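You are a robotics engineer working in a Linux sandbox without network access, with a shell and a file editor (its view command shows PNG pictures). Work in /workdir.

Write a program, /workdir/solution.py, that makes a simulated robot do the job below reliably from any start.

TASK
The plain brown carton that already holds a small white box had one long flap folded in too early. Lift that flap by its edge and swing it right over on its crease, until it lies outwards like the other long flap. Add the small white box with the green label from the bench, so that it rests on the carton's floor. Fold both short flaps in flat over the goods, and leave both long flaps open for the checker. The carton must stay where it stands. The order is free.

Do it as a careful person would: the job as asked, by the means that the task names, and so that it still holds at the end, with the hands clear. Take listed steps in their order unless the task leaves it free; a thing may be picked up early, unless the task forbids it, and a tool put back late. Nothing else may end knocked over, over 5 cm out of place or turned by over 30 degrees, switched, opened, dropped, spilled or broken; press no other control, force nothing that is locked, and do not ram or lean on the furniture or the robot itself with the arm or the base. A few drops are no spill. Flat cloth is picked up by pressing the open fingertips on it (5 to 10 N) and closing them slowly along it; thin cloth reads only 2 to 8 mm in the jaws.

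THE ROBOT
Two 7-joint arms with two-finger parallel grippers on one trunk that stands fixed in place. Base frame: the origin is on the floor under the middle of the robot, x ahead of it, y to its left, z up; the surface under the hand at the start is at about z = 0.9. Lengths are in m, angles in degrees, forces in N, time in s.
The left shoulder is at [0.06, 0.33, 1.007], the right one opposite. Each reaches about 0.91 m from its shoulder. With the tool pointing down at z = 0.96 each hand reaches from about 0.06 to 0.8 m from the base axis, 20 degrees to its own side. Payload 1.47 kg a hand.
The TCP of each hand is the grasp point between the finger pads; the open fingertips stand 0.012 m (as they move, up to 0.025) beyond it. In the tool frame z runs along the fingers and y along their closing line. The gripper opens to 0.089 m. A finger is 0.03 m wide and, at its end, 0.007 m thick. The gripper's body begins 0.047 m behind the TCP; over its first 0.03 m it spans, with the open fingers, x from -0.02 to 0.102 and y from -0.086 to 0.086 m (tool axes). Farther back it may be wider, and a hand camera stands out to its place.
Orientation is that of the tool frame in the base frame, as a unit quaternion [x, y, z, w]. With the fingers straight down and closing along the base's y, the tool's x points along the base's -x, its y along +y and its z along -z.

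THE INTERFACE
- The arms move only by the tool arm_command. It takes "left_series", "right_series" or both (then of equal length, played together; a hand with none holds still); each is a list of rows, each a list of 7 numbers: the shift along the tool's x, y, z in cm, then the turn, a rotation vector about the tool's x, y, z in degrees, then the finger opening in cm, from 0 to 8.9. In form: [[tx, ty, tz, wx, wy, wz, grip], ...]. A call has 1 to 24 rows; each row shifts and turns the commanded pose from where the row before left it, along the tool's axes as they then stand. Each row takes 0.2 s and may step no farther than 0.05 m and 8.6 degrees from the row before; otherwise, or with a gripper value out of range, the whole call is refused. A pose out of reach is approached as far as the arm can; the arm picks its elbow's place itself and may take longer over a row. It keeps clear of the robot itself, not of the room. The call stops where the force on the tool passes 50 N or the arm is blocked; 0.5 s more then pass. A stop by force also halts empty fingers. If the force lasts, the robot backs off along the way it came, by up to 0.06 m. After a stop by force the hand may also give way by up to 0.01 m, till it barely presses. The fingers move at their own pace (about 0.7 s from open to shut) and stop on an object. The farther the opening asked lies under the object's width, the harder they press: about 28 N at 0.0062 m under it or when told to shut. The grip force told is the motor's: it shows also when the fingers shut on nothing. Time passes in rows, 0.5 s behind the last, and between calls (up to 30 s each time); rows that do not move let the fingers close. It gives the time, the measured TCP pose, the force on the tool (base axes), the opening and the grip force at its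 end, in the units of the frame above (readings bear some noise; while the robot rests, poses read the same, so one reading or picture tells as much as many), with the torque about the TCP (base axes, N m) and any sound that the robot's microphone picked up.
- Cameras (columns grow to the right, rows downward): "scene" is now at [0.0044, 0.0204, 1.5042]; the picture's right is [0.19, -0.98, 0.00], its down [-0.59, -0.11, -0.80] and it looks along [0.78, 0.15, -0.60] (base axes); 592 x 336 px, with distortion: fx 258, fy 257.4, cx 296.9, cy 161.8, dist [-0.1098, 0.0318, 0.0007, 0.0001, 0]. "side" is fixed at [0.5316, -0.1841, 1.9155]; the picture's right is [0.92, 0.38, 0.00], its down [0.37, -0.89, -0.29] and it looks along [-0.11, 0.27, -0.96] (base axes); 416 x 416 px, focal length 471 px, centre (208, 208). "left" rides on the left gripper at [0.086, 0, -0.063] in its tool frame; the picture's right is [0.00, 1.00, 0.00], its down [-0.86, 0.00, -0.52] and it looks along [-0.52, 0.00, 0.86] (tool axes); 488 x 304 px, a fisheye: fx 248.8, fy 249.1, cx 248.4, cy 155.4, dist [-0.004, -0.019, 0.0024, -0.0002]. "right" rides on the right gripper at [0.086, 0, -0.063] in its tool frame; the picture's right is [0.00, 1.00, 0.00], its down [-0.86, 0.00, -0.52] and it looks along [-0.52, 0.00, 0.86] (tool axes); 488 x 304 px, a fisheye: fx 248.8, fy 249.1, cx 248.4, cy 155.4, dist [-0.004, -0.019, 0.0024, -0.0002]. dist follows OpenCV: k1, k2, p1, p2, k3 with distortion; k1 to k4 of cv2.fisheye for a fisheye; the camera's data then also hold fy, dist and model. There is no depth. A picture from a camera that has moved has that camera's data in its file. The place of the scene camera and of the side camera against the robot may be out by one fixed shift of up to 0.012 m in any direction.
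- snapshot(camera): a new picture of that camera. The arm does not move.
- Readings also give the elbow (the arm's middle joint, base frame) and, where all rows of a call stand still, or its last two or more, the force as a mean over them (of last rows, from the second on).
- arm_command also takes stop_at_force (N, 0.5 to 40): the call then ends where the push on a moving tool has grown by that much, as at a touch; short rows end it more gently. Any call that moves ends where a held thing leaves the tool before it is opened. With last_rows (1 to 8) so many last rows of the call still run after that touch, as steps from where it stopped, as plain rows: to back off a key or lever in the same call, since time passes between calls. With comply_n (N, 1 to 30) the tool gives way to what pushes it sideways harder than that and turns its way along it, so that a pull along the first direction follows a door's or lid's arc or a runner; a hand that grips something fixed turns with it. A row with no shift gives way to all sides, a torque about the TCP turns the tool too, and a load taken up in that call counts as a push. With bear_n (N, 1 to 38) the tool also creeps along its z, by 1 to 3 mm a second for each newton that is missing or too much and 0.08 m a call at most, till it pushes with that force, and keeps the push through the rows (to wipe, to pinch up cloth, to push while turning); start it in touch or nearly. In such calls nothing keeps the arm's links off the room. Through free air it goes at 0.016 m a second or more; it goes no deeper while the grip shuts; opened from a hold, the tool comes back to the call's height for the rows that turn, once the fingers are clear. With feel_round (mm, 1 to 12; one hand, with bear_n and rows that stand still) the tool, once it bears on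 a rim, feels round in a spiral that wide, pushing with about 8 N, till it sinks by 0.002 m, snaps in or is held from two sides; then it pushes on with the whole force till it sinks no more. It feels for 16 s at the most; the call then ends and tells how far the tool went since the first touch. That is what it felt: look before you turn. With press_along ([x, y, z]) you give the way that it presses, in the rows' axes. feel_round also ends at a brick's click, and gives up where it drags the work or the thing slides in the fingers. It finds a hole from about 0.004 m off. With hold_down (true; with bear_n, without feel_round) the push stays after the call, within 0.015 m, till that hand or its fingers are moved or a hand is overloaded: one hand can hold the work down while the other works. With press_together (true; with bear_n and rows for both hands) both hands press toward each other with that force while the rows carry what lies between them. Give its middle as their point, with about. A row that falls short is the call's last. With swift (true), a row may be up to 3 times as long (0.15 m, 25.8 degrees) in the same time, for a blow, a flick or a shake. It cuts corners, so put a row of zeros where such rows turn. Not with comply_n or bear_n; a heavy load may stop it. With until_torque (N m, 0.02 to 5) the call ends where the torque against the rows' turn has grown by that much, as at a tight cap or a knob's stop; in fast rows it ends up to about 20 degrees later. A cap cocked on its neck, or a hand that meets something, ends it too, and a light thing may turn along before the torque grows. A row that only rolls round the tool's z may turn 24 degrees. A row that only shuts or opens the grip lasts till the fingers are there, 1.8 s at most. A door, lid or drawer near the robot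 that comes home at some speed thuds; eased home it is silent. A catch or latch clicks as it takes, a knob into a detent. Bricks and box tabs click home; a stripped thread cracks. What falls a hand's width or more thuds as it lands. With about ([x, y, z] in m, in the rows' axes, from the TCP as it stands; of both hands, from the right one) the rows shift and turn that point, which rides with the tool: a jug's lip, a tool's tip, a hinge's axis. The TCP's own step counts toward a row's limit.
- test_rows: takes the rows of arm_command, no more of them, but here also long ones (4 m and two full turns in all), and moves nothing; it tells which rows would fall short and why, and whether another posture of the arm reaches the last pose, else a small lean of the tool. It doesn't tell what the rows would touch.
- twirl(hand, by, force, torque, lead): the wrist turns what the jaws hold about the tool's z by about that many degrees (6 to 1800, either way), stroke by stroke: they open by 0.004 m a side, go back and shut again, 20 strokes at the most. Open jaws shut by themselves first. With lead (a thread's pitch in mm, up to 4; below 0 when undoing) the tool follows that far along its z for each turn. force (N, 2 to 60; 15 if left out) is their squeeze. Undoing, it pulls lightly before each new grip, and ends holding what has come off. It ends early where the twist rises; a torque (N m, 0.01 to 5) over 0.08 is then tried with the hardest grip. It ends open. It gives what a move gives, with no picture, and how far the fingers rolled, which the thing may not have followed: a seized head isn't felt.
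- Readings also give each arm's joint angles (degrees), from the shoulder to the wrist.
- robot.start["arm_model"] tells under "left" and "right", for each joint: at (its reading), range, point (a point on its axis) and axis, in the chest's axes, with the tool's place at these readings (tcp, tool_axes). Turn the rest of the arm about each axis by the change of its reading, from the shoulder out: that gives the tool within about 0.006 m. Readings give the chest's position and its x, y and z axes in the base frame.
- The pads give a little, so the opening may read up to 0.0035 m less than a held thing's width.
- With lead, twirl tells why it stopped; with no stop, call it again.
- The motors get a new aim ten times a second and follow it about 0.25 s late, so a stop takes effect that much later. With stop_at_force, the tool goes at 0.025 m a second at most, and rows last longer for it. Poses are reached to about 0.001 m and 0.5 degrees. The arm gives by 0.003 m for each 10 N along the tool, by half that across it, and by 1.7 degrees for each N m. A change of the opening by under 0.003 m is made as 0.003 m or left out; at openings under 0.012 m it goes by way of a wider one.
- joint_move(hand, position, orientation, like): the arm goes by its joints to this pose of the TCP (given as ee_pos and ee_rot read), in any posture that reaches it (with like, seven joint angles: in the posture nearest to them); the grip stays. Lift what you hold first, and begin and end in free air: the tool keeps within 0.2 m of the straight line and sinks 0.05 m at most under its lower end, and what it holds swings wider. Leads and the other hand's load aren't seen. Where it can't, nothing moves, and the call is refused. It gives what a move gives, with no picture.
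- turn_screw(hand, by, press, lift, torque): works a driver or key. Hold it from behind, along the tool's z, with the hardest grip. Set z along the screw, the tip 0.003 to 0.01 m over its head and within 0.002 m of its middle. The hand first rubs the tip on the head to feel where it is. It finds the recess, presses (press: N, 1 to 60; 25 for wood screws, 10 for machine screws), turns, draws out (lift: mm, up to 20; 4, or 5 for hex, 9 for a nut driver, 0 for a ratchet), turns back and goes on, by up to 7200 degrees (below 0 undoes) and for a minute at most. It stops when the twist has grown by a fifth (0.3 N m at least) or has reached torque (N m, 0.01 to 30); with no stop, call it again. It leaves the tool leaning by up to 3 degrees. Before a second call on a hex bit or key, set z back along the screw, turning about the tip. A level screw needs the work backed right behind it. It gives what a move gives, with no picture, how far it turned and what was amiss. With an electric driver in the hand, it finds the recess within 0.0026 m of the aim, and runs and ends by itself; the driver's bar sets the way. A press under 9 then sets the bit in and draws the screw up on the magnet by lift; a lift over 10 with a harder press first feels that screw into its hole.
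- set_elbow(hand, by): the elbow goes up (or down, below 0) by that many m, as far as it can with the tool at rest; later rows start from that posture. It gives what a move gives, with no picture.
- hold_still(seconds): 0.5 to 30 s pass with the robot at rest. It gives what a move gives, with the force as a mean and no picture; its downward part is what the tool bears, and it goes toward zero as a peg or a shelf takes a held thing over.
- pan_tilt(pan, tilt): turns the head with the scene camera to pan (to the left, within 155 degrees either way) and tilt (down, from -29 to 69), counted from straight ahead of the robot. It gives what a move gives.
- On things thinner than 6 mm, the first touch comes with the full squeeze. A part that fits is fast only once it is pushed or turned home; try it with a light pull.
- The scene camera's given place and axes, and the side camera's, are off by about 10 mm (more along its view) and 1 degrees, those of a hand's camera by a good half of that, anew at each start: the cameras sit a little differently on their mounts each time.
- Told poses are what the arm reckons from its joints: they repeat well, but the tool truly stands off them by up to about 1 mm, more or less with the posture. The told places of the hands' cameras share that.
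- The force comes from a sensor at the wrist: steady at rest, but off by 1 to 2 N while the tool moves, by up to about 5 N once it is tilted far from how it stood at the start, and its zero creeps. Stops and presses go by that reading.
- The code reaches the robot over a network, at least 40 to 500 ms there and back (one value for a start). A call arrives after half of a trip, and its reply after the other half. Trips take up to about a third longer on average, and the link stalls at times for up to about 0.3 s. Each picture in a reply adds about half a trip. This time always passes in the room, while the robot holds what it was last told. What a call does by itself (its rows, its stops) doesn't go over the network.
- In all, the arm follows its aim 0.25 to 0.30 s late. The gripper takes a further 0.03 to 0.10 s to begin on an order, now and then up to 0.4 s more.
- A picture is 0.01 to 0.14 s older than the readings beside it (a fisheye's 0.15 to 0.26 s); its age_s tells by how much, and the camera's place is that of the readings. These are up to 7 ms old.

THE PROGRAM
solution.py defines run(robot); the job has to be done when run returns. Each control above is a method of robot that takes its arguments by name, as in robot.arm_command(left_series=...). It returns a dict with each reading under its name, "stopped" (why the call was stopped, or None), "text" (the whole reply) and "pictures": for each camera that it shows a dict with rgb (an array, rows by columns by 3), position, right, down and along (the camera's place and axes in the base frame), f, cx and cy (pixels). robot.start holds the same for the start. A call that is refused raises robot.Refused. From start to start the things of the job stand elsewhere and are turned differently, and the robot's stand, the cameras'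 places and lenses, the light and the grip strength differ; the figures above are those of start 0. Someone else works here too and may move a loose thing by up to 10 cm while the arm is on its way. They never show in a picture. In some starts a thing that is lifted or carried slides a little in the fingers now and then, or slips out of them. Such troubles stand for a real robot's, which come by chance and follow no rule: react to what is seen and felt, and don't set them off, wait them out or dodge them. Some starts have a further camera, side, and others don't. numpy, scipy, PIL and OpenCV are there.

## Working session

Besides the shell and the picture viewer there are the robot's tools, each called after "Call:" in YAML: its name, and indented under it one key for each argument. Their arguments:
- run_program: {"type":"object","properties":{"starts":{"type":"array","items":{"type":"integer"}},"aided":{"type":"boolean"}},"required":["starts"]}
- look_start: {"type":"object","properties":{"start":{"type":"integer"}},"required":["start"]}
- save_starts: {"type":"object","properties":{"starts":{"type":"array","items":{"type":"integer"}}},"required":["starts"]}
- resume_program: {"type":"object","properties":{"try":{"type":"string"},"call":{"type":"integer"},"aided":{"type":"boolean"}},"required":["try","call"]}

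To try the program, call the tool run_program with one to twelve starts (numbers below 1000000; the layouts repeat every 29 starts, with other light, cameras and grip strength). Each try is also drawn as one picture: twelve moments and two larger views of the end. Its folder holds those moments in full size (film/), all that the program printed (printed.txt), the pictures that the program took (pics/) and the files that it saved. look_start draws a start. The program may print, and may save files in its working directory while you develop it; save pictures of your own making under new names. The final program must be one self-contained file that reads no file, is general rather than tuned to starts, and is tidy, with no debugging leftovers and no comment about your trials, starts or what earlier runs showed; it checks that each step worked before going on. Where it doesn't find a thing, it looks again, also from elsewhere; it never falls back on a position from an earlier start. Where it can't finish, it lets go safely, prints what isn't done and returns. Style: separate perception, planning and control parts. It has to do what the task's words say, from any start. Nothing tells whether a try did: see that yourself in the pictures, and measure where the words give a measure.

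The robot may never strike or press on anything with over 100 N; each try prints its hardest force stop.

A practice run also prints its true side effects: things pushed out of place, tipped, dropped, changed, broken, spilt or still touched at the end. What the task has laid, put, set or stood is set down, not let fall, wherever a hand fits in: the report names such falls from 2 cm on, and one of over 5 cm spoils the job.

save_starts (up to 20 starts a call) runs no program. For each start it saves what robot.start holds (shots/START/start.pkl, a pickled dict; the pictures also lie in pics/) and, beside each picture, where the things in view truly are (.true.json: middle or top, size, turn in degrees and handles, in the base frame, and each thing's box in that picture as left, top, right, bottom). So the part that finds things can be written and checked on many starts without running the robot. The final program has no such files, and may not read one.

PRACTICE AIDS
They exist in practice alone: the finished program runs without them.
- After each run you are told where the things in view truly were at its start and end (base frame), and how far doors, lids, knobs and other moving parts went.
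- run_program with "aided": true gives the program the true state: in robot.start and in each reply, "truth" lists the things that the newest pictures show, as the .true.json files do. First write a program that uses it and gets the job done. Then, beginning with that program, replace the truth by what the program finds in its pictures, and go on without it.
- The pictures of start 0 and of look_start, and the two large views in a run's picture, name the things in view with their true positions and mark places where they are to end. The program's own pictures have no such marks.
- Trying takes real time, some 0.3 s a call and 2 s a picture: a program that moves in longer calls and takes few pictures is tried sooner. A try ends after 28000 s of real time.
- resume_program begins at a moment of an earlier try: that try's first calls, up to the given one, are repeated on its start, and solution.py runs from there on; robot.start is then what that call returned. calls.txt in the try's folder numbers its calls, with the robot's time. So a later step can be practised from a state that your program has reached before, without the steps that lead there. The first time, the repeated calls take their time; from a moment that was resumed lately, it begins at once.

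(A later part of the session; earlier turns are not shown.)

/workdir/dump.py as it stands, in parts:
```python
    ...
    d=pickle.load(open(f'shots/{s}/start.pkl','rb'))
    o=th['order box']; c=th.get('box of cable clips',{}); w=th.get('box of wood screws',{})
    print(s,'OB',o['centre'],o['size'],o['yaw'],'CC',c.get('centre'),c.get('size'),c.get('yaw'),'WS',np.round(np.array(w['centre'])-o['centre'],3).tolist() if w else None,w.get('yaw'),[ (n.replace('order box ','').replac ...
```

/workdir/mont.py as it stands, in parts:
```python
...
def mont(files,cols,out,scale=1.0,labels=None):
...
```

View /workdir/v/a.png

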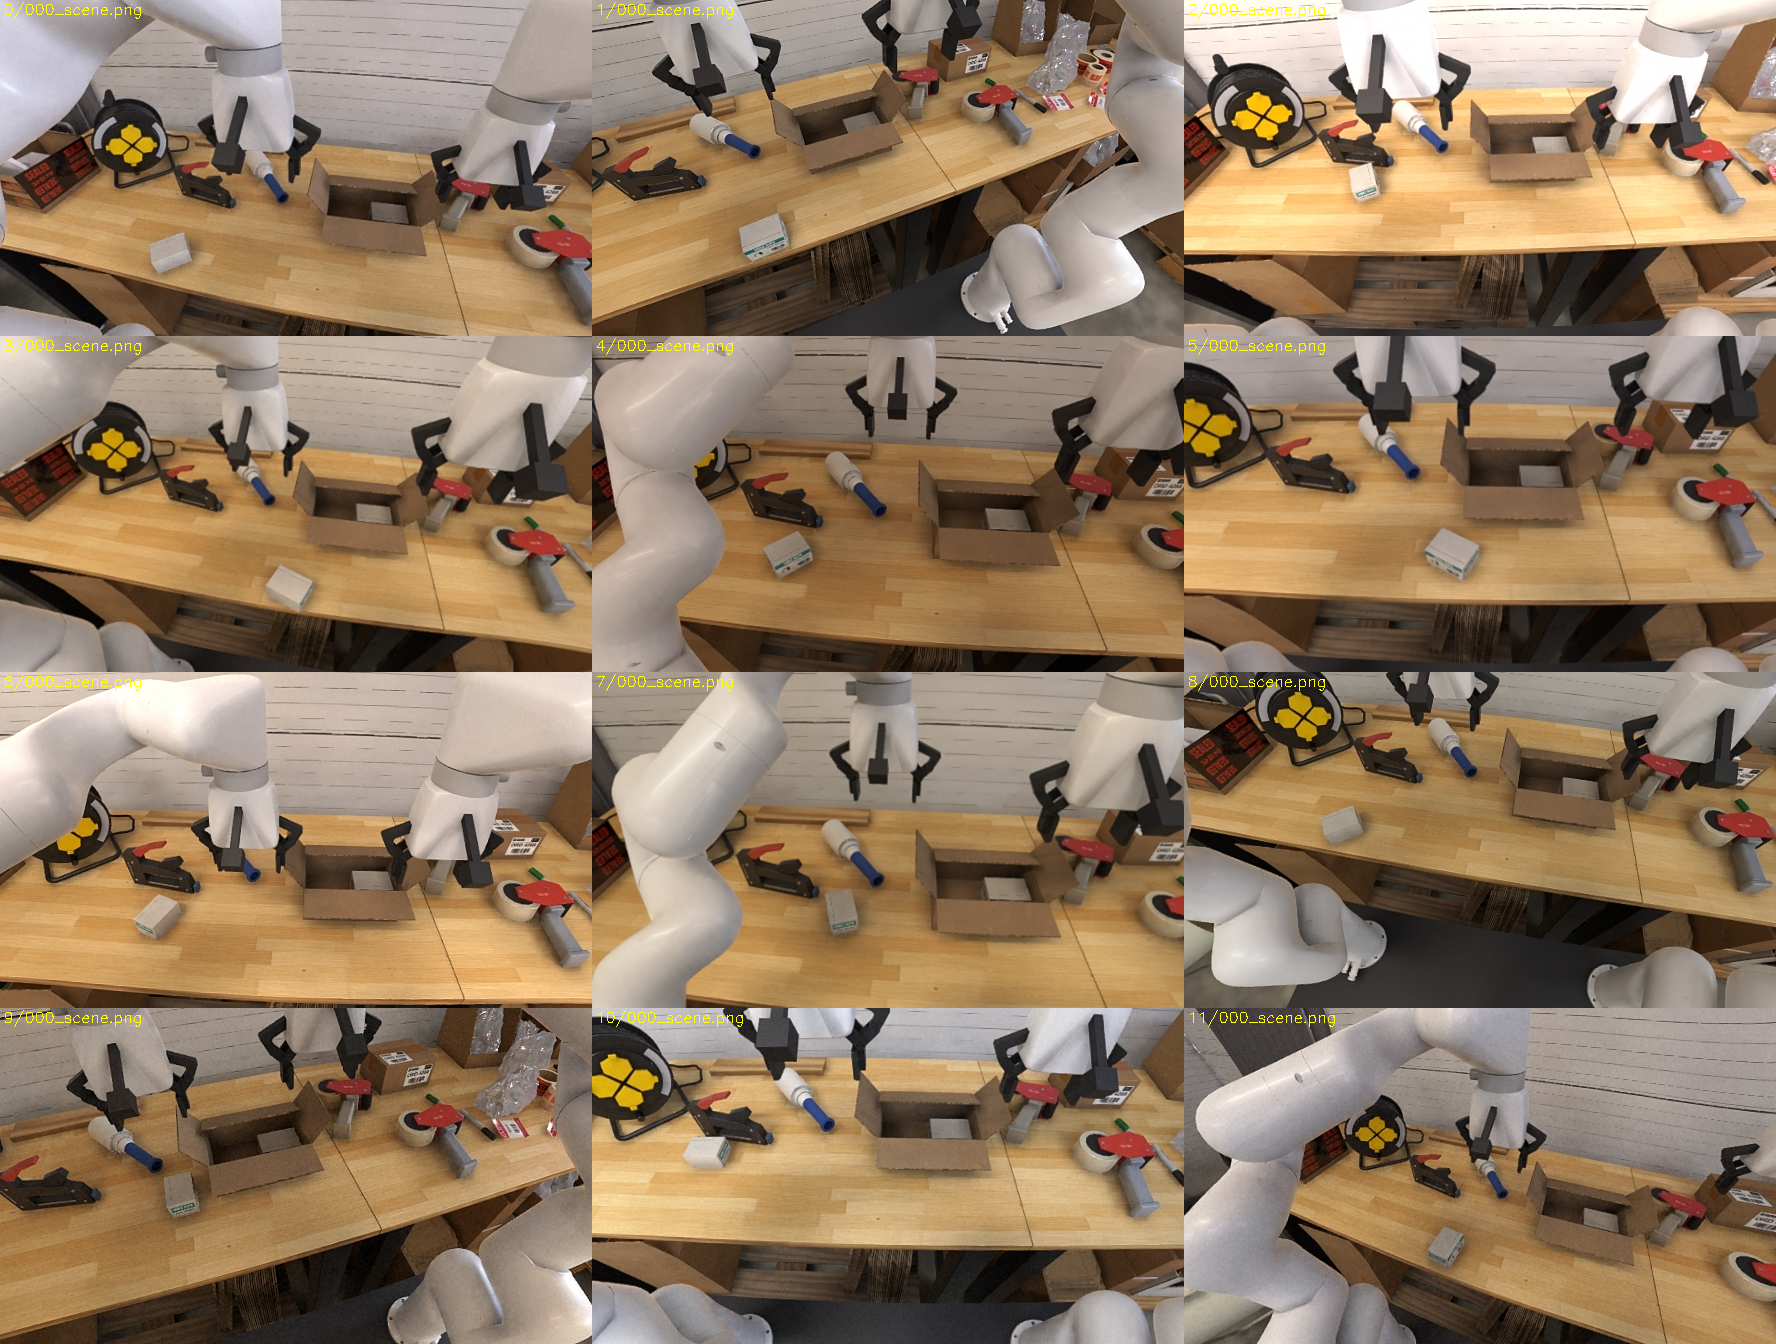

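View /workdir/v/b.png

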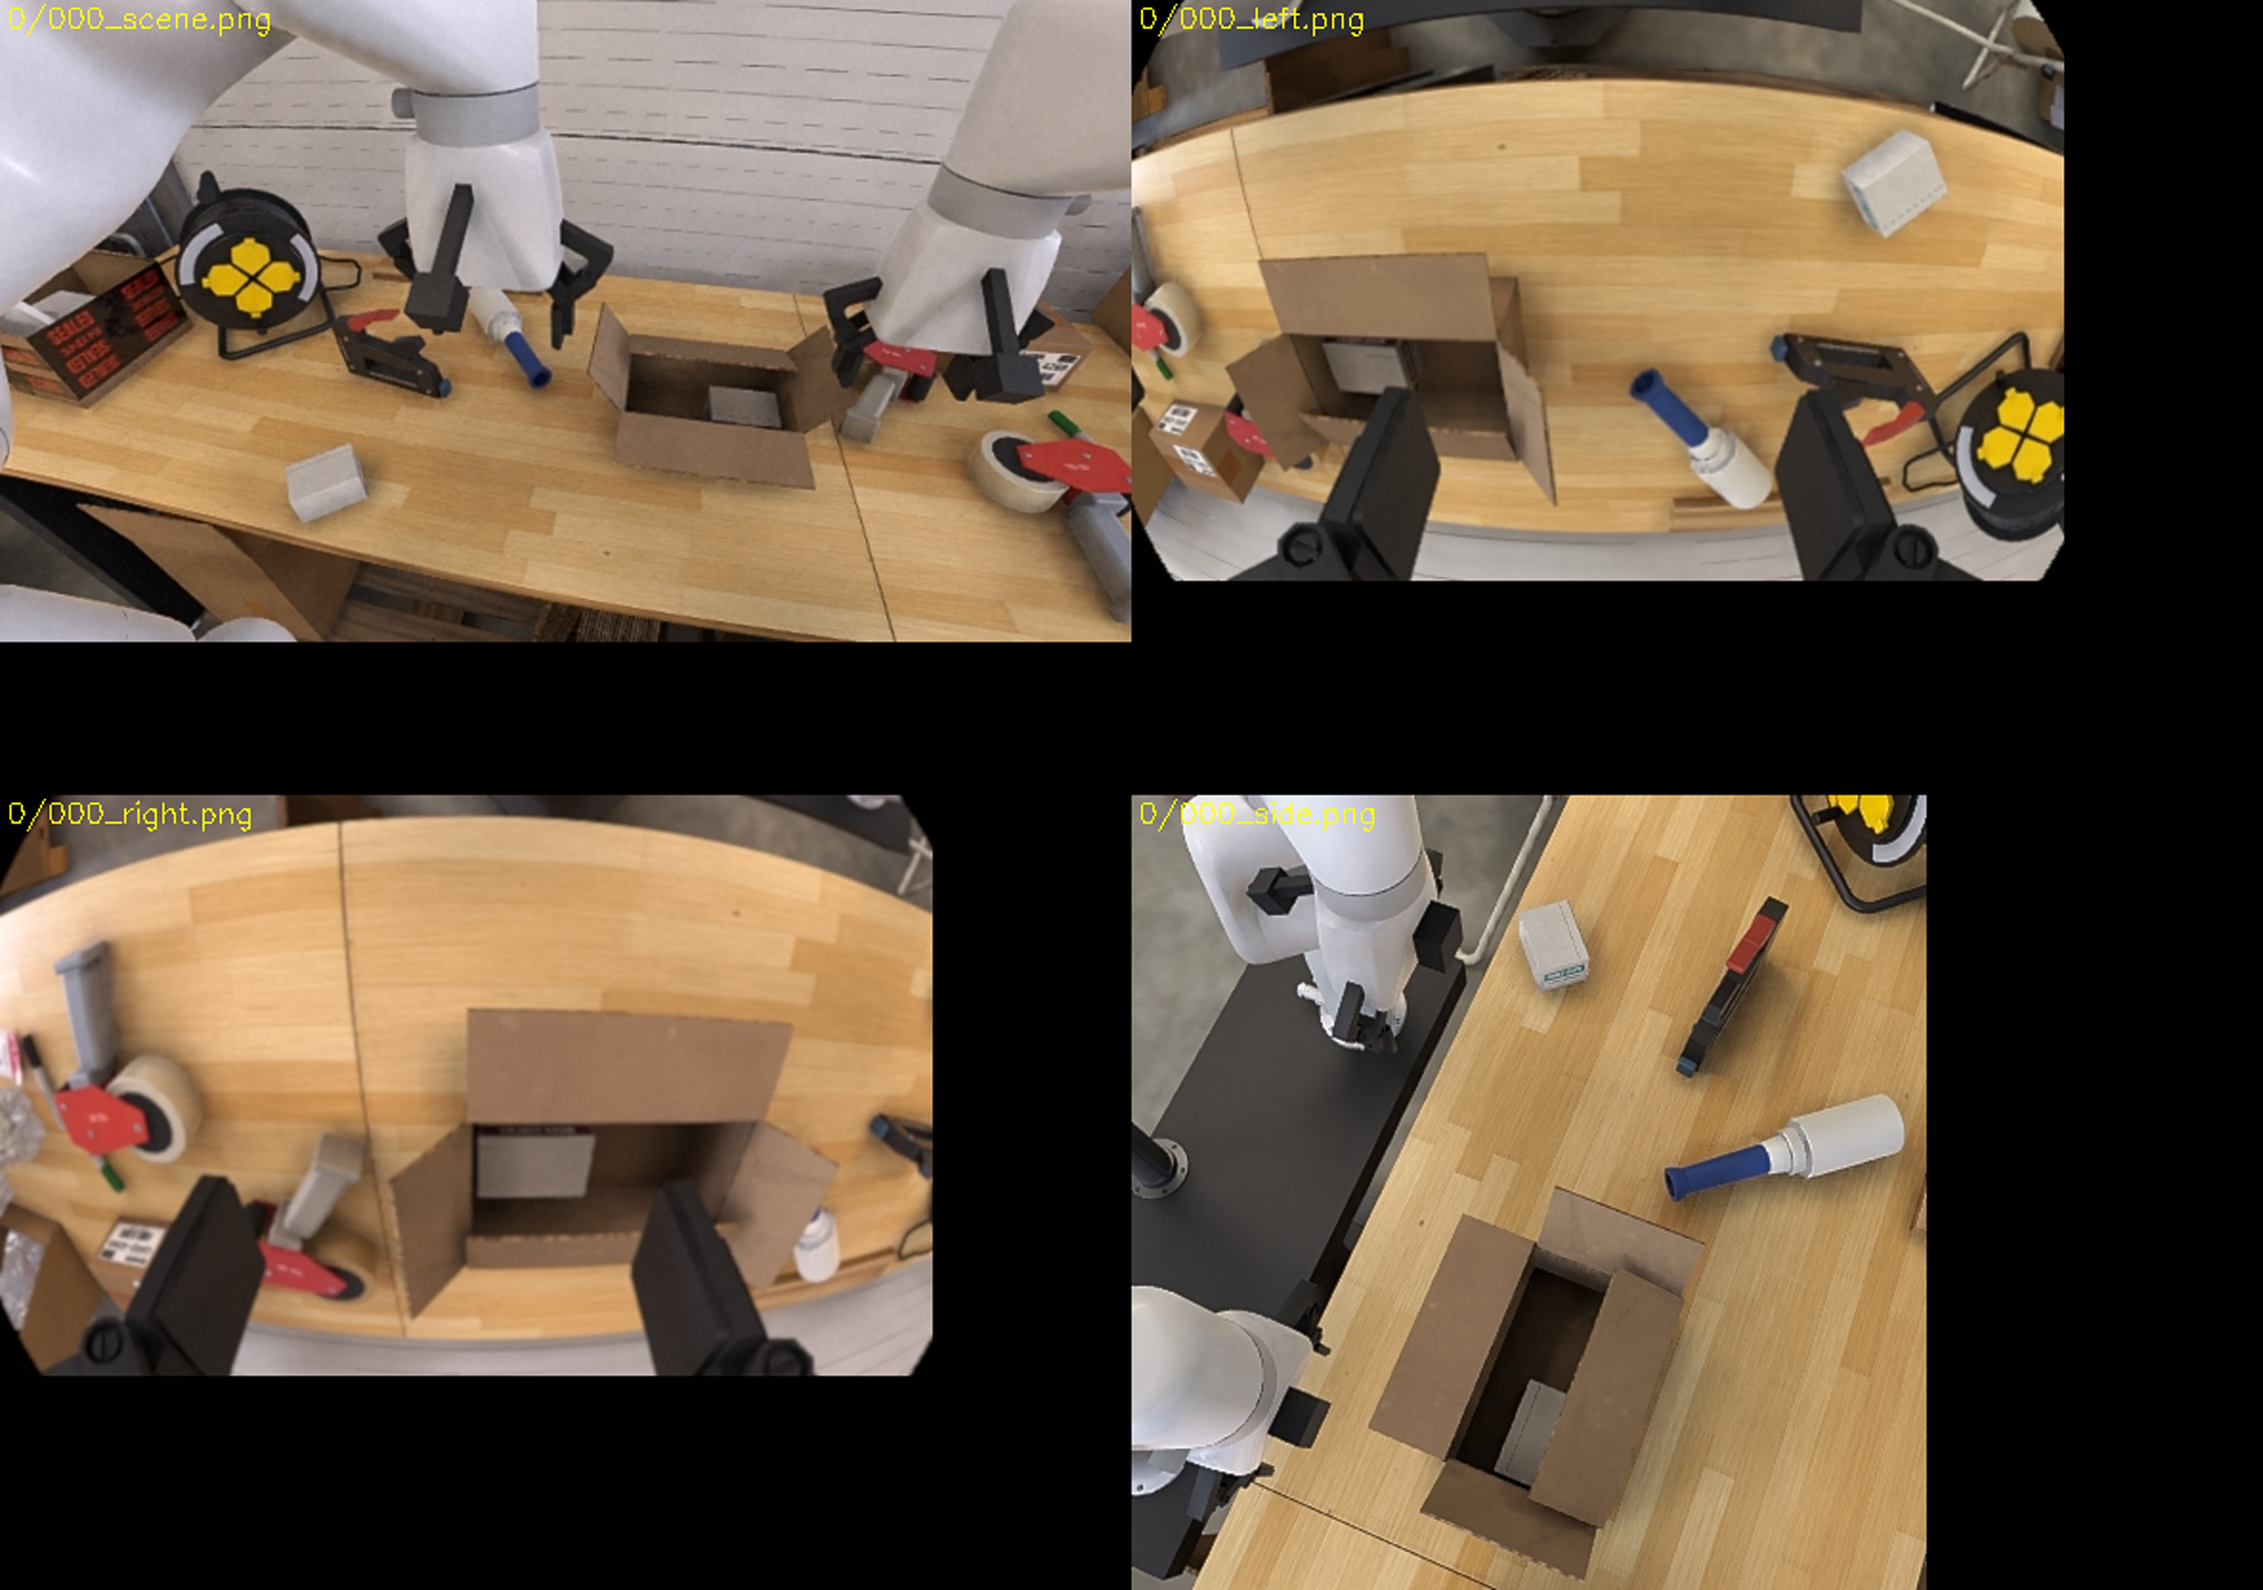

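```bash
cd /workdir; mkdir -p dev; cat > dev/lib0.py <<'E'
import numpy as np, pickle
from scipy.spatial.transform import Rotation as Rot
np.set_printoptions(precision=4, suppress=True, linewidth=200)
def unit(v):
    v=np.asarray(v,float); return v/np.linalg.norm(v)
def frame(z,x):
    z=unit(z); x=np.asarray(x,float); x=unit(x-z*(x@z)); return np.column_stack([x,np.cross(z,x),z])
def rz(d): return Rot.from_euler('z',d,degrees=True).as_matrix()
def ry(d): return Rot.from_euler('y',d,degrees=True).as_matrix()
def rx(d): return Rot.from_euler('x',d,degrees=True).as_matrix()
DOWN=np.diag([-1.,1,-1])
class Bot:
    def __init__(s,robot):
        s.r=robot; s.last=robot.start; s.grip={h:min(8.9,robot.start[h+'_width']*100) for h in('left','right')}; s.truth={}; s.note(robot.start)
    def note(s,rep):
        if 'left_ee_pos' in rep: s.last=rep
        for t in rep.get('truth',[]) or []:
            if isinstance(t,dict): s.truth[t['name']]=t
        return rep
    def pose(s,h):
        return np.array(s.last[h+'_ee_pos']),Rot.from_quat(s.last[h+'_ee_rot']).as_matrix()
    def rows(s,h,way,step=0.03,turn=7.0):
        p,R=s.pose(h); out=[]
        for q,Q in way:
            q=np.asarray(q,float)
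            rv=Rot.from_matrix(R.T@Q).as_rotvec()
            n=max(1,int(np.ceil(max(np.linalg.norm(q-p)/step,np.degrees(np.linalg.norm(rv))/turn))))
            d=(q-p)/n; dR=Rot.from_rotvec(rv/n).as_matrix()
            for i in range(n):
                out.append([*(R.T@d*100),*np.degrees(rv/n),s.grip[h]]); R=R@dR
            p,R=q,Q
        return [[float(v) for v in r] for r in out]
    def move(s,h,way,grip=None,step=0.03,turn=7.0,**kw):
        if grip is not None: s.grip[h]=grip
        rows=s.rows(h,way,step,turn)
        for i in range(0,len(rows),24):
            rep=s.note(s.r.arm_command(**{h+'_series':rows[i:i+24]},**kw))
            if rep['stopped']: print('STOPPED',rep['stopped']); break
        return rep
    def setgrip(s,h,g):
        s.grip[h]=g
        return s.note(s.r.arm_command(**{h+'_series':[[0,0,0,0,0,0,g]]}))
    def snap(s,c): return s.note(s.r.snapshot(camera=c))
    def show(s,h,tag=''):
        T=s.truth
        fl=[T.get('order box %s flap'%n,{}).get('now') for n in('long back','long front','short left','short right')]
        print(tag,'t',s.last['t'],'p',np.array(s.last[h+'_ee_pos']),'F',s.last[h+'_force'],'w',s.last[h+'_width'],'flaps',fl,'box',T['order box']['centre'],T['order box']['yaw'],T['order box']['tilt'],'J',s.last[h+'_joint angles'])
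E
cat > dev/e1.py <<'E'
def run(robot):
    b=Bot(robot)
    print(type(robot.start['truth']), str(robot.start['truth'])[:300])
    c=np.array(b.truth['order box']['centre'])
    H=np.array([c[0]+0.083,c[1],1.008])
    h='right'
    p,R=b.pose(h)
    rep=b.move(h,[(p+[0,0,0.02],R@rz(90)),(np.array([c[0]-0.08,c[1],1.2]),R@rz(179.9))],grip=0)
    print(rep['text']); print(rep.keys(), list(rep['pictures']))
    b.show(h)
    def tool(phi): return frame([np.sin(np.radians(phi)),0,-np.cos(np.radians(phi))],[1,0,1e-3])
    def at(tip,phi):
        Q=tool(phi); return (np.array(tip)-Q[:,2]*0.025,Q)
    def arc(th,r,off):
        t=np.radians(th); d=np.array([-np.cos(t),0,np.sin(t)]); n=np.array([np.sin(t),0,np.cos(t)])
        return H+r*d+off*n
    # upper edge of the finger tip is 0.015 along tool x
    def edge(pt,phi,side=1):
        Q=tool(phi); return (pt-Q[:,2]*0.025-side*Q[:,0]*0.015,Q)
    e0=arc(21.6,0.06,-0.012)
    Q=tool(45)
    b.move(h,[edge(e0-Q[:,2]*0.08,45)]); b.show(h,'pre')
    rep=b.snap('right'); print(rep['text'], rep.keys())
    b.move(h,[edge(e0,45)],step=0.01); b.snap('side'); b.show(h,'under')
    for th in (40,60,80,100,120,140,160,180,190,200,210):
        phi=np.interp(th,[20,90,190],[45,45,10])
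        way=[]
        for t in (th-10,th):
            Q=tool(phi); tt=np.radians(t); n=np.array([np.sin(tt),0,np.cos(tt)])
            way.append(edge(arc(t,0.06,-0.002),phi,np.clip(4*(n@Q[:,0]),-1,1)))
        b.move(h,way,step=0.005); b.snap('side'); b.show(h,'th%d'%th)
        if np.linalg.norm(b.last[h+'_force'])>15: break
    p,R=b.pose(h)
    b.move(h,[(p+[0,0,0.1],R)],step=0.01); b.snap('side'); b.show(h,'rel')
    b.note(robot.hold_still(seconds=10)); b.snap('side'); b.show(h,'wait')
E
cat dev/lib0.py dev/e1.py > solution.py
```

```text
(no output)
```

Call:
run_program:
  starts: [0]
  aided: true

```text
start 0: the program ran to its end; ended at 48 s after 32 calls; force stops 0; side effects: none; picture: runs/003_start0/film.png
truly, at the start (base frame, m): order box long back flap middle [0.576, -0.08, 1.023], turned to 21.6 degrees (shut 0.0, open 190.0); box of cable clips middle [0.317, 0.426, 0.925], turned 129.0 degrees; order box inside top [0.53, -0.08, 0.904], turned -90.0 degrees; order box short left flap middle [0.53, 0.061, 1.036], turned to 125.0 degrees (shut 0.0, open 190.0); order box short right flap middle [0.53, -0.221, 1.036], turned to 125.0 degrees (shut 0.0, open 190.0); order box long front flap middle [0.407, -0.08, 1.007], turned to 180.5 degrees (shut 0.0, open 190.0); box of wood screws middle [0.53, -0.14, 0.934], turned -90.0 degrees; order box middle [0.53, -0.08, 0.953], turned -90.0 degrees; tape gun middle [0.638, -0.386, 0.933], turned -112.0 degrees
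truly, at the end (base frame, m): order box long back flap middle [0.65, -0.08, 1.001], turned to 190.0 degrees (shut 0.0, open 190.0); box of cable clips middle [0.317, 0.426, 0.925], turned 129.0 degrees; order box inside top [0.527, -0.08, 0.904], turned -90.0 degrees; order box short left flap middle [0.527, 0.061, 1.035], turned to 126.2 degrees (shut 0.0, open 190.0); order box short right flap middle [0.528, -0.222, 1.036], turned to 124.7 degrees (shut 0.0, open 190.0); order box middle [0.527, -0.08, 0.953], turned -90.0 degrees; box of wood screws middle [0.528, -0.141, 0.934], turned -90.0 degrees; order box long front flap middle [0.404, -0.081, 1.006], turned to 182.5 degrees (shut 0.0, open 190.0); tape gun tape roll middle [0.729, -0.363, 0.928], turned to 0.1 degrees (shut 0.0, open 360.0); tape gun middle [0.638, -0.386, 0.933], turned -112.0 degrees; stretch film dispenser middle [0.669, 0.263, 0.936], turned -52.0 degrees; tape gun pressure roller middle [0.653, -0.454, 0.936], turned to -0.0 degrees (shut 0.0, open 360.0); stretch film dispenser film roll middle [0.729, 0.31, 0.936], turned to -0.0 degrees (shut 0.0, open 360.0)
truly, parts that move: order box long back flap turns from 0 (shut) to 190 (open) degrees: 21.6 at the start, 21.6 to 190 on the way, 190 at the end; order box short left flap turns from 0 (shut) to 190 (open) degrees: 125 at the start, 125 to 126.2 on the way, 126.2 at the end; order box short right flap turns from 0 (shut) to 190 (open) degrees: 125 at the start, 124.7 to 125.1 on the way, 124.7 at the end; order box long front flap turns from 0 (shut) to 190 (open) degrees: 180.5 at the start, 180.5 to 182.5 on the way, 182.5 at the end; tape gun tape roll turns from 0 (shut) to 360 (open) degrees: 0.1 at the start, 0.1 to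 0.1 on the way, 0.1 at the end; tape gun pressure roller turns from 0 (shut) to 360 (open) degrees: -0 at the start, -0 to -0 on the way, -0 at the end; staple gun magazine slider slides from 0 (shut) to 90 (open) mm: 0 at the start, 0 to 0 on the way, 0 at the end; stretch film dispenser film roll turns from 0 (shut) to 360 (open) degrees: -0 at the start, -0 to -0 on the way, -0 at the end
 [ 0.5247 -0.0806  1.0266] F [0.3, -0.6, 0.0] w 0.0 flaps [21.6, 180.5, 125.0, 125.0] box [0.53, -0.08, 0.953] -90.0 0 J [30.8, -10.9, 1.6, 133.3, -53.2, 27.8, 74.4]
th40 t 13.5 p [ 0.5373 -0.08    1.0521] F [0.3, -0.5, -0.3] w 0.0 flaps [41.1, 180.5, 125.0, 125.0] box [0.53, -0.08, 0.953] -90.0 0 J [31.4, -10.6, 0.8, 129.5, -48.4, 30.0, 68.6]
th60 t 15.6 p [ 0.5529 -0.0805  1.0668] F [0.2, -0.5, 0.0] w 0.0 flaps [60.0, 180.5, 125.0, 125.0] box [0.53, -0.08, 0.953] -90.0 0 J [31.2, -9.0, 0.3, 126.1, -47.0, 30.8, 65.9]
th80 t 17.8 p [ 0.5723 -0.0797  1.0732] F [0.1, -0.1, -0.1] w 0.0 flaps [79.3, 180.6, 125.0, 125.0] box [0.53, -0.08, 0.953] -90.0 0 J [31.0, -6.1, -0.6, 122.2, -44.0, 30.9, 62.4]
th100 t 19.9 p [ 0.5936 -0.0796  1.0766] F [0.0, -0.8, 0.3] w 0.0 flaps [99.3, 180.6, 125.0, 125.0] box [0.53, -0.08, 0.953] -90.0 0 J [31.1, -2.0, -1.9, 116.2, -35.5, 33.6, 53.4]
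th120 t 21.9 p [ 0.6146 -0.0805  1.0729] F [0.0, -0.6, -0.1] w 0.0 flaps [119.3, 180.6, 125.1, 125.1] box [0.53, -0.08, 0.953] -90.0 0 J [30.6, 3.7, -2.4, 107.6, -24.8, 40.1, 43.5]
th140 t 23.9 p [ 0.6347 -0.0802  1.0646] F [0.3, -1.0, 0.0] w 0.0 flaps [139.9, 180.7, 125.1, 125.1] box [0.53, -0.08, 0.953] -90.0 0 J [28.8, 10.7, -2.0, 97.0, -15.8, 48.7, 34.6]
th160 t 26.2 p [ 0.6606 -0.0791  1.0535] F [0.1, -0.8, -0.1] w 0.0 flaps [160.5, 180.7, 125.1, 125.1] box [0.53, -0.08, 0.953] -90.0 0 J [26.3, 19.7, -1.4, 83.8, -9.3, 58.0, 28.6]
th180 t 28.3 p [ 0.6804 -0.0802  1.0371] F [0.4, -0.4, 0.3] w 0.0 flaps [180.2, 180.7, 125.1, 125.1] box [0.53, -0.08, 0.953] -90.0 0 J [24.2, 30.1, -0.7, 68.2, -5.3, 69.6, 25.1]
th190 t 29.9 p [ 0.6825 -0.0799  1.027 ] F [0.1, -0.7, 0.3] w 0.0 flaps [188.8, 180.7, 125.1, 125.1] box [0.53, -0.08, 0.953] -90.0 0 J [23.4, 34.2, -0.2, 62.4, -3.9, 74.5, 23.6]
th200 t 31.6 p [ 0.6823 -0.0798  1.0251] F [0.3, -0.9, 9.2] w 0.0 flaps [190.0, 180.8, 125.1, 125.1] box [0.53, -0.08, 0.953] -90.0 0 J [23.5, 32.7, -0.4, 65.2, -4.1, 71.9, 24.3]
th210 t 33.5 p [ 0.6815 -0.08    1.0253] F [10.3, 0.8, 24.3] w 0.0 flaps [190.0, 180.8, 125.1, 125.1] box [0.53, -0.08, 0.953] -90.0 0 J [23.5, 31.5, -0.3, 67.5, -4.1, 70.0, 24.2]
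rel t 36.5 p [ 0.6784 -0.0785  1.0982] F [0.3, -0.6, 0.3] w 0.0 flaps [190.0, 182.5, 126.2, 124.7] box [0.527, -0.08, 0.953] -90.0 0 J [23.7, 40.9, -0.2, 39.0, -3.8, 91.5, 22.9]
wait t 47.4 p [ 0.6782 -0.0786  1.0984] F [-0.1, -0.4, 0.5] w 0.0 flaps [190.0, 182.5, 126.2, 124.7] box [0.527, -0.08, 0.953] -90.0 0 J [23.7, 40.9, -0.2, 38.9, -3.8, 91.5, 22.9]
```

```bash
cd /workdir; head -c 5000 runs/003_start0/printed.txt; ls runs/003_start0 runs/003_start0/pics | head -70; head -20 runs/003_start0/calls.txt
```

```text
<class 'list'> [{'name': 'order box long back flap', 'centre': [0.576, -0.08, 1.023], 'handles': [[0.548, -0.08, 1.034]], 'moves': 'turns', 'axis': [0.0, 1.0, 0.0], 'pivot': [0.613, -0.08, 1.008], 'now': 21.6, 'shut_open': [0.0, 190.0]}, {'name': 'box of cable clips', 'centre': [0.317, 0.426, 0.925], 'size': [0.09
t: 6.5
left_ee_pos: [0.2907, 0.1345, 1.27]
left_ee_rot: [0.0, 1.0, 0.0, -0.001]
left_force: [0.1, 0.3, -0.2]
left_ft_torque: [-0.06, -0.01, -0.01]
left_width: 0.0887
left_grip_force: 0.1
left_joint angles: [48.6, -19.9, -5.3, 84.5, -2.0, 115.4, -137.3]
left_elbow: [0.0301, 0.371, 1.3]
right_ee_pos: [0.4496, -0.0799, 1.1999]
right_ee_rot: [1.0, 0.003, -0.001, -0.001]
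right_force: [-0.1, -0.5, 0.0]
right_ft_torque: [0.07, -0.01, 0.0]
right_width: 0.0
right_grip_force: 22.2
right_joint angles: [38.8, 3.4, -6.5, 74.1, 0.5, 102.6, 32.0]
right_elbow: [0.1181, -0.2909, 1.296]
right joints allow a turn about the tool's z of: [140.0, -200.0]
chest position: [-0.0, -0.0002, 1.0071]
chest axes: [[1.0, 0.0, 0.0], [0.0, 1.0, 0.0], [0.0, 0.0, 1.0]]
head pan, tilt: [10.9, 37.2]
dict_keys(['stopped', 'text', 't', 'left_ee_pos', 'left_ee_rot', 'left_force', 'left_ft_torque', 'left_width', 'left_grip_force', 'left_joint angles', 'left_elbow', 'right_ee_pos', 'right_ee_rot', 'right_force', 'right_ft_torque', 'right_width', 'right_grip_force', 'right_joint angles', 'right_elbow', "right joints allow a turn about the tool's z of", 'chest position', 'chest axes', 'head pan, tilt', 'truth', 'pictures']) []
 t 6.5 p [ 0.4496 -0.0799  1.1999] F [-0.1, -0.5, 0.0] w 0.0 flaps [21.6, 180.5, 125.0, 125.0] box [0.53, -0.08, 0.953] -90.0 0 J [38.8, 3.4, -6.5, 74.1, 0.5, 102.6, 32.0]
pre t 8.8 p [ 0.4684 -0.08    1.0819] F [0.1, -0.9, 0.0] w 0.0 flaps [21.6, 180.5, 125.0, 125.0] box [0.53, -0.08, 0.953] -90.0 0 J [36.4, -23.1, 3.2, 135.7, -44.1, 38.8, 67.7]
taken dict_keys(['stopped', 'text', 'taken', 'truth', 'pictures'])
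under t 11.2 p [ 0.5247 -0.0806  1.0266] F [0.3, -0.6, 0.0] w 0.0 flaps [21.6, 180.5, 125.0, 125.0] box [0.53, -0.08, 0.953] -90.0 0 J [30.8, -10.9, 1.6, 133.3, -53.2, 27.8, 74.4]
th40 t 13.5 p [ 0.5373 -0.08    1.0521] F [0.3, -0.5, -0.3] w 0.0 flaps [41.1, 180.5, 125.0, 125.0] box [0.53, -0.08, 0.953] -90.0 0 J [31.4, -10.6, 0.8, 129.5, -48.4, 30.0, 68.6]
th60 t 15.6 p [ 0.5529 -0.0805  1.0668] F [0.2, -0.5, 0.0] w 0.0 flaps [60.0, 180.5, 125.0, 125.0] box [0.53, -0.08, 0.953] -90.0 0 J [31.2, -9.0, 0.3, 126.1, -47.0, 30.8, 65.9]
th80 t 17.8 p [ 0.5723 -0.0797  1.0732] F [0.1, -0.1, -0.1] w 0.0 flaps [79.3, 180.6, 125.0, 125.0] box [0.53, -0.08, 0.953] -90.0 0 J [31.0, -6.1, -0.6, 122.2, -44.0, 30.9, 62.4]
th100 t 19.9 p [ 0.5936 -0.0796  1.0766] F [0.0, -0.8, 0.3] w 0.0 flaps [99.3, 180.6, 125.0, 125.0] box [0.53, -0.08, 0.953] -90.0 0 J [31.1, -2.0, -1.9, 116.2, -35.5, 33.6, 53.4]
th120 t 21.9 p [ 0.6146 -0.0805  1.0729] F [0.0, -0.6, -0.1] w 0.0 flaps [119.3, 180.6, 125.1, 125.1] box [0.53, -0.08, 0.953] -90.0 0 J [30.6, 3.7, -2.4, 107.6, -24.8, 40.1, 43.5]
th140 t 23.9 p [ 0.6347 -0.0802  1.0646] F [0.3, -1.0, 0.0] w 0.0 flaps [139.9, 180.7, 125.1, 125.1] box [0.53, -0.08, 0.953] -90.0 0 J [28.8, 10.7, -2.0, 97.0, -15.8, 48.7, 34.6]
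th160 t 26.2 p [ 0.6606 -0.0791  1.0535] F [0.1, -0.8, -0.1] w 0.0 flaps [160.5, 180.7, 125.1, 125.1] box [0.53, -0.08, 0.953] -90.0 0 J [26.3, 19.7, -1.4, 83.8, -9.3, 58.0, 28.6]
th180 t 28.3 p [ 0.6804 -0.0802  1.0371] F [0.4, -0.4, 0.3] w 0.0 flaps [180.2, 180.7, 125.1, 125.1] box [0.53, -0.08, 0.953] -90.0 0 J [24.2, 30.1, -0.7, 68.2, -5.3, 69.6, 25.1]
th190 t 29.9 p [ 0.6825 -0.0799  1.027 ] F [0.1, -0.7, 0.3] w 0.0 flaps [188.8, 180.7, 125.1, 125.1] box [0.53, -0.08, 0.953] -90.0 0 J [23.4, 34.2, -0.2, 62.4, -3.9, 74.5, 23.6]
th200 t 31.6 p [ 0.6823 -0.0798  1.0251] F [0.3, -0.9, 9.2] w 0.0 flaps [190.0, 180.8, 125.1, 125.1] box [0.53, -0.08, 0.953] -90.0 0 J [23.5, 32.7, -0.4, 65.2, -4.1, 71.9, 24.3]
th210 t 33.5 p [ 0.6815 -0.08    1.0253] F [10.3, 0.8, 24.3] w 0.0 flaps [190.0, 180.8, 125.1, 125.1] box [0.53, -0.08, 0.953] -90.0 0 J [23.5, 31.5, -0.3, 67.5, -4.1, 70.0, 24.2]
rel t 36.5 p [ 0.6784 -0.0785  1.0982] F [0.3, -0.6, 0.3] w 0.0 flaps [190.0, 182.5, 126.2, 124.7] box [0.527, -0.08, 0.953] -90.0 0 J [23.7, 40.9, -0.2, 39.0, -3.8, 91.5, 22.9]
wait t 47.4 p [ 0.6782 -0.0786  1.0984] F [-0.1, -0.4, 0.5] w 0.0 flaps [190.0, 182.5, 126.2, 124.7] box [0.527, -0.08, 0.953] -90.0 0 J [23.7, 40.9, -0.2, 38.9, -3.8, 91.5, 22.9]
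runs/003_start0:
calls.txt
film
film.png
pics
printed.txt
solution.py

runs/003_start0/pics:
000_left.json
000_left.png
000_right.json
000_right.png
000_scene.json
000_scene.png
000_side.json
000_side.png
005_right.json
005_right.png
008_side.json
008_side.png
010_side.json
010_side.png
012_side.json
012_side.png
015_side.json
015_side.png
017_side.json
017_side.png
019_side.json
019_side.png
022_side.json
022_side.png
024_side.json
024_side.png
026_side.json
026_side.png
029_side.json
029_side.png
031_side.json
031_side.png
033_side.json
033_side.png
036_side.json
036_side.png
039_side.json
039_side.png
1 5.5 s arm_command
2 6.5 s arm_command
3 8.8 s arm_command
4 8.9 s snapshot
5 11.2 s arm_command
6 11.3 s snapshot
7 13.5 s arm_command
8 13.6 s snapshot
9 15.6 s arm_command
10 15.7 s snapshot
11 17.8 s arm_command
12 17.9 s snapshot
13 19.9 s arm_command
14 20.0 s snapshot
15 21.9 s arm_command
16 22.0 s snapshot
17 23.9 s arm_command
18 24.1 s snapshot
19 26.2 s arm_command
20 26.4 s snapshot
```

View /workdir/runs/003_start0/film.png

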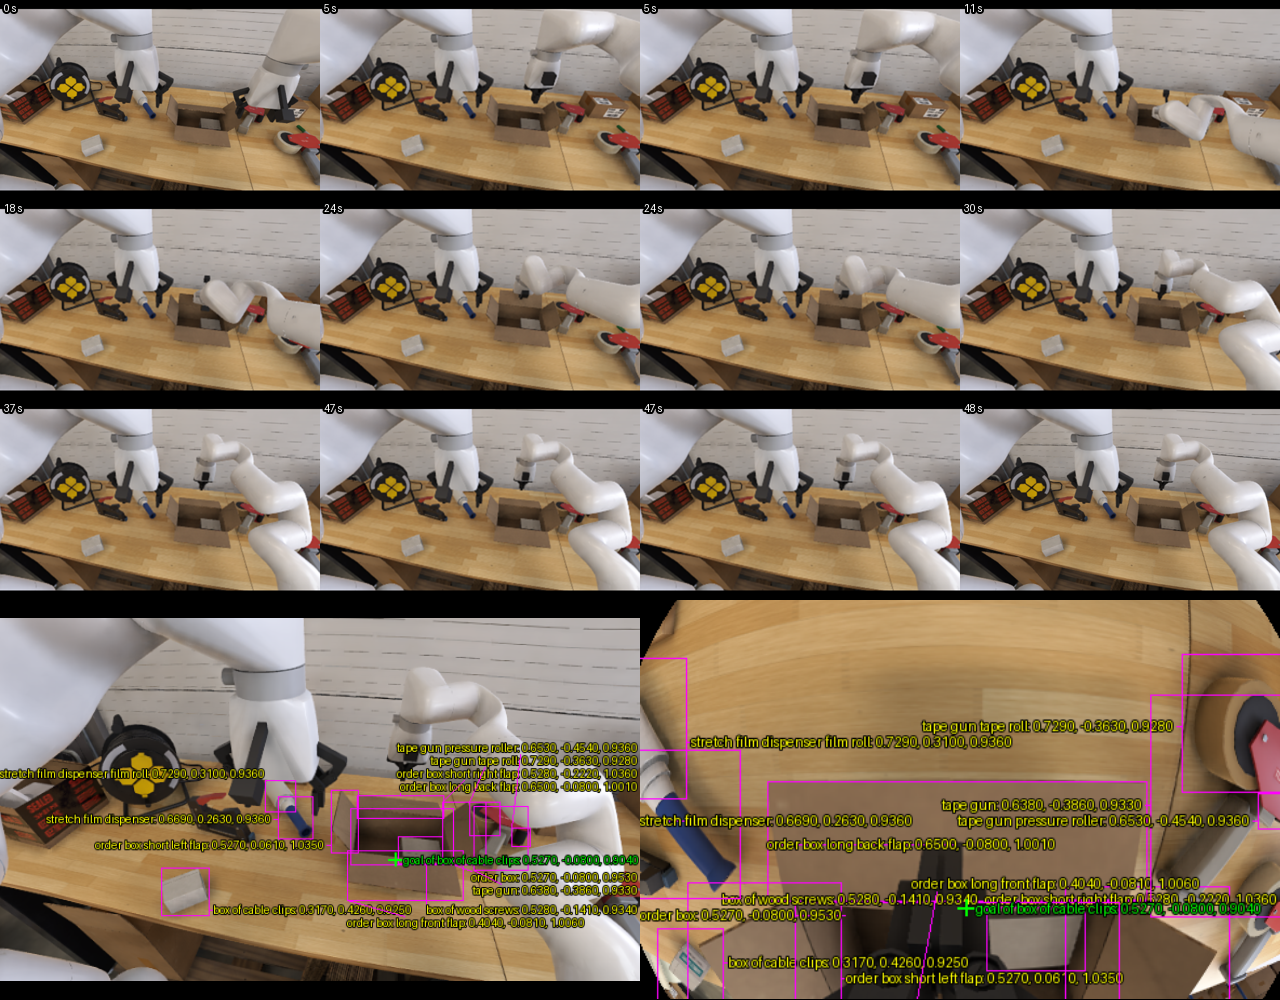

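```bash
cd /workdir; cat > dev/e2.py <<'E'
def run(robot):
    b=Bot(robot)
    # left gripper in front of the head camera, flat side towards it
    p,R=b.pose('right'); b.move('right',[(np.array([0.3,-0.4,1.25]),R)])
    b.note(robot.pan_tilt(pan=0,tilt=25))
    for yaw in (180,90):
        p,R=b.pose('left')
        b.move('left',[(np.array([0.25,0.0,1.33]),rz(90)@DOWN),(np.array([0.25,0.0,1.33]),rz(yaw)@DOWN)])
        for g in (8.9,6.5,0):
            rep=b.setgrip('left',g); print(rep['left_ee_pos'],rep['left_ee_rot'],rep['left_width'])
            s=b.snap('scene')
            pickle.dump((rep,s,b.snap('left')),open('g_%d_%d.pkl'%(yaw,g*10),'wb'))
E
cat dev/lib0.py dev/e2.py > solution.py
python3 - <<'E'
import json,glob
seen={}
for s in range(40):
    for f in glob.glob(f'/workdir/shots/{s}/pics/*.true.json'):
        T=json.load(open(f))['things']
        o=[t for t in T if t['name']=='order box']
        if not o: continue
        o=o[0]['centre']
        for t in T:
            if 'size' in t and 'centre' in t and t['name'] not in seen:
                seen[t['name']]=1; print(t['name'],[round(a-b,3) for a,b in zip(t['centre'][:2],o)],t['size'],t['yaw'],t['foot_top_z'])
E
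```

```text
box of cable clips [-0.213, 0.506] [0.09, 0.065, 0.05] 129.0 [0.9, 0.95]
box of wood screws [0.0, -0.06] [0.1, 0.07, 0.06] -90.0 [0.904, 0.964]
order box [0.0, 0.0] [0.24, 0.17, 0.106] -90.0 [0.9, 1.006]
tape gun [0.108, -0.306] [0.142, 0.222, 0.064] -112.0 [0.895, 0.971]
stretch film dispenser [0.139, 0.343] [0.054, 0.053, 0.276] -52.0 [0.905, 0.966]
staple gun [0.015, 0.516] [0.193, 0.028, 0.122] -99.0 [0.9, 1.022]
```

Call:
run_program:
  starts: [0]
  aided: true

```text
start 0: the program ran to its end; ended at 23 s after 23 calls; force stops 0; side effects: none; picture: runs/004_start0/film.png
truly, at the start (base frame, m): order box long back flap middle [0.576, -0.08, 1.023], turned to 21.6 degrees (shut 0.0, open 190.0); box of cable clips middle [0.317, 0.426, 0.925], turned 129.0 degrees; order box inside top [0.53, -0.08, 0.904], turned -90.0 degrees; order box short left flap middle [0.53, 0.061, 1.036], turned to 125.0 degrees (shut 0.0, open 190.0); order box short right flap middle [0.53, -0.221, 1.036], turned to 125.0 degrees (shut 0.0, open 190.0); order box long front flap middle [0.407, -0.08, 1.007], turned to 180.5 degrees (shut 0.0, open 190.0); box of wood screws middle [0.53, -0.14, 0.934], turned -90.0 degrees; order box middle [0.53, -0.08, 0.953], turned -90.0 degrees; tape gun middle [0.638, -0.386, 0.933], turned -112.0 degrees
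truly, at the end (base frame, m): order box long back flap middle [0.576, -0.08, 1.023], turned to 21.6 degrees (shut 0.0, open 190.0); box of cable clips middle [0.317, 0.426, 0.925], turned 129.0 degrees; order box inside top [0.53, -0.08, 0.904], turned -90.0 degrees; order box short left flap middle [0.53, 0.061, 1.036], turned to 125.0 degrees (shut 0.0, open 190.0); order box short right flap middle [0.53, -0.221, 1.036], turned to 125.0 degrees (shut 0.0, open 190.0); order box long front flap middle [0.407, -0.08, 1.007], turned to 180.5 degrees (shut 0.0, open 190.0); tape gun middle [0.426, -0.599, 0.933], turned -86.0 degrees; tape gun tape roll middle [0.498, -0.538, 0.928], turned to 0.1 degrees (shut 0.0, open 360.0); tape gun pressure roller middle [0.47, -0.653, 0.936], turned to -0.0 degrees (shut 0.0, open 360.0)
truly, parts that move: order box long back flap turns from 0 (shut) to 190 (open) degrees: 21.6 at the start, 21.6 to 21.6 on the way, 21.6 at the end; order box short left flap turns from 0 (shut) to 190 (open) degrees: 125 at the start, 125 to 125 on the way, 125 at the end; order box short right flap turns from 0 (shut) to 190 (open) degrees: 125 at the start, 125 to 125 on the way, 125 at the end; order box long front flap turns from 0 (shut) to 190 (open) degrees: 180.5 at the start, 180.5 to 180.5 on the way, 180.5 at the end; tape gun tape roll turns from 0 (shut) to 360 (open) degrees: 0.1 at the start, 0.1 to 0.1 on the way, 0.1 at the end; tape gun pressure roller turns from 0 (shut) to 360 (open) degrees: -0 at the start, -0 to -0 on the way, -0 at the end
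[0.2497, 0.0001, 1.3296] [1.0, -0.002, 0.002, -0.002] 0.0887
[0.2497, 0.0001, 1.3296] [1.0, -0.002, 0.002, -0.002] 0.0648
[0.2497, 0.0001, 1.3296] [1.0, -0.002, 0.002, -0.002] 0.0
[0.2495, 0.0004, 1.3298] [0.708, -0.706, 0.0, 0.002] 0.0887
[0.2495, 0.0004, 1.3298] [0.708, -0.706, 0.0, 0.002] 0.0648
[0.2495, 0.0004, 1.3298] [0.708, -0.706, 0.0, 0.002] 0.0
```

```bash
cd /workdir; ls runs; ls runs/*/ | tail -20
```

```text
003_start0
004_start0
calls.txt
film
film.png
pics
printed.txt
solution.py

runs/004_start0/:
calls.txt
film
film.png
g_180_0.pkl
g_180_65.pkl
g_180_89.pkl
g_90_0.pkl
g_90_65.pkl
g_90_89.pkl
pics
printed.txt
solution.py
```

```bash
cd /workdir; cat > dev/cam.py <<'E'
import numpy as np, cv2, pickle
from scipy.spatial.transform import Rotation as Rot
def project(p,P):
    R=np.array([p['right'],p['down'],p['along']]); q=(np.asarray(P)-p['position'])@R.T
    k=list(p.get('dist',[0]*5))
    if p.get('model')=='fisheye':
        r=np.hypot(q[...,0],q[...,1])+1e-9; t=np.arctan2(r,q[...,2]); t2=t*t
        s=t*(1+t2*(k[0]+t2*(k[1]+t2*(k[2]+t2*k[3]))))/r; x=q[...,0]*s; y=q[...,1]*s
    else:
        x=q[...,0]/q[...,2]; y=q[...,1]/q[...,2]; r2=x*x+y*y; s=1+r2*(k[0]+r2*(k[1]+r2*k[4]))
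        x,y=x*s+2*k[2]*x*y+k[3]*(r2+2*x*x),y*s+k[2]*(r2+2*y*y)+2*k[3]*x*y
    return np.stack([p['cx']+p['f']*x,p['cy']+p.get('fy',p['f'])*y],-1)
E
cat > dev/t1.py <<'E'
import sys; sys.path+=['dev','.']
from cam import *; from mont import mont
ims=[]
for yaw,g in((180,89),(180,65),(180,0),(90,65)):
    rep,s,l=pickle.load(open(f'runs/004_start0/g_{yaw}_{g}.pkl','rb'))
    pic=s['pictures']['scene']; p=np.array(rep['left_ee_pos']); R=Rot.from_quat(rep['left_ee_rot']).as_matrix()
    k=3000; u=np.arange(-0.11,0.11,1/k); v=np.arange(-0.17,0.04,1/k)
    U,V=np.meshgrid(u,v); ax=R[:,1] if yaw==180 else R[:,0]
    uv=project(pic,p+U[...,None]*ax+V[...,None]*R[:,2]).astype(np.float32)
    im=cv2.remap(pic['rgb'][...,::-1],uv[...,0],uv[...,1],cv2.INTER_CUBIC)
    for a in np.arange(-0.1,0.101,0.02):
        x=int((a+0.11)*k); im[:,x]=im[:,x]*0.5+np.array([0,127,0]); cv2.putText(im,'%d'%round(a*1000),(x,625),0,0.4,(0,0,255),1)
    for a in np.arange(-0.16,0.04,0.02):
        y=int((a+0.17)*k); im[y]=im[y]*0.5+np.array([0,127,0]); cv2.putText(im,'%d'%round(a*1000),(0,y),0,0.4,(0,0,255),1)
    ims.append(im)
mont(ims,2,'v/a.png')
E
python3 dev/t1.py
```

```text
(no output)
```

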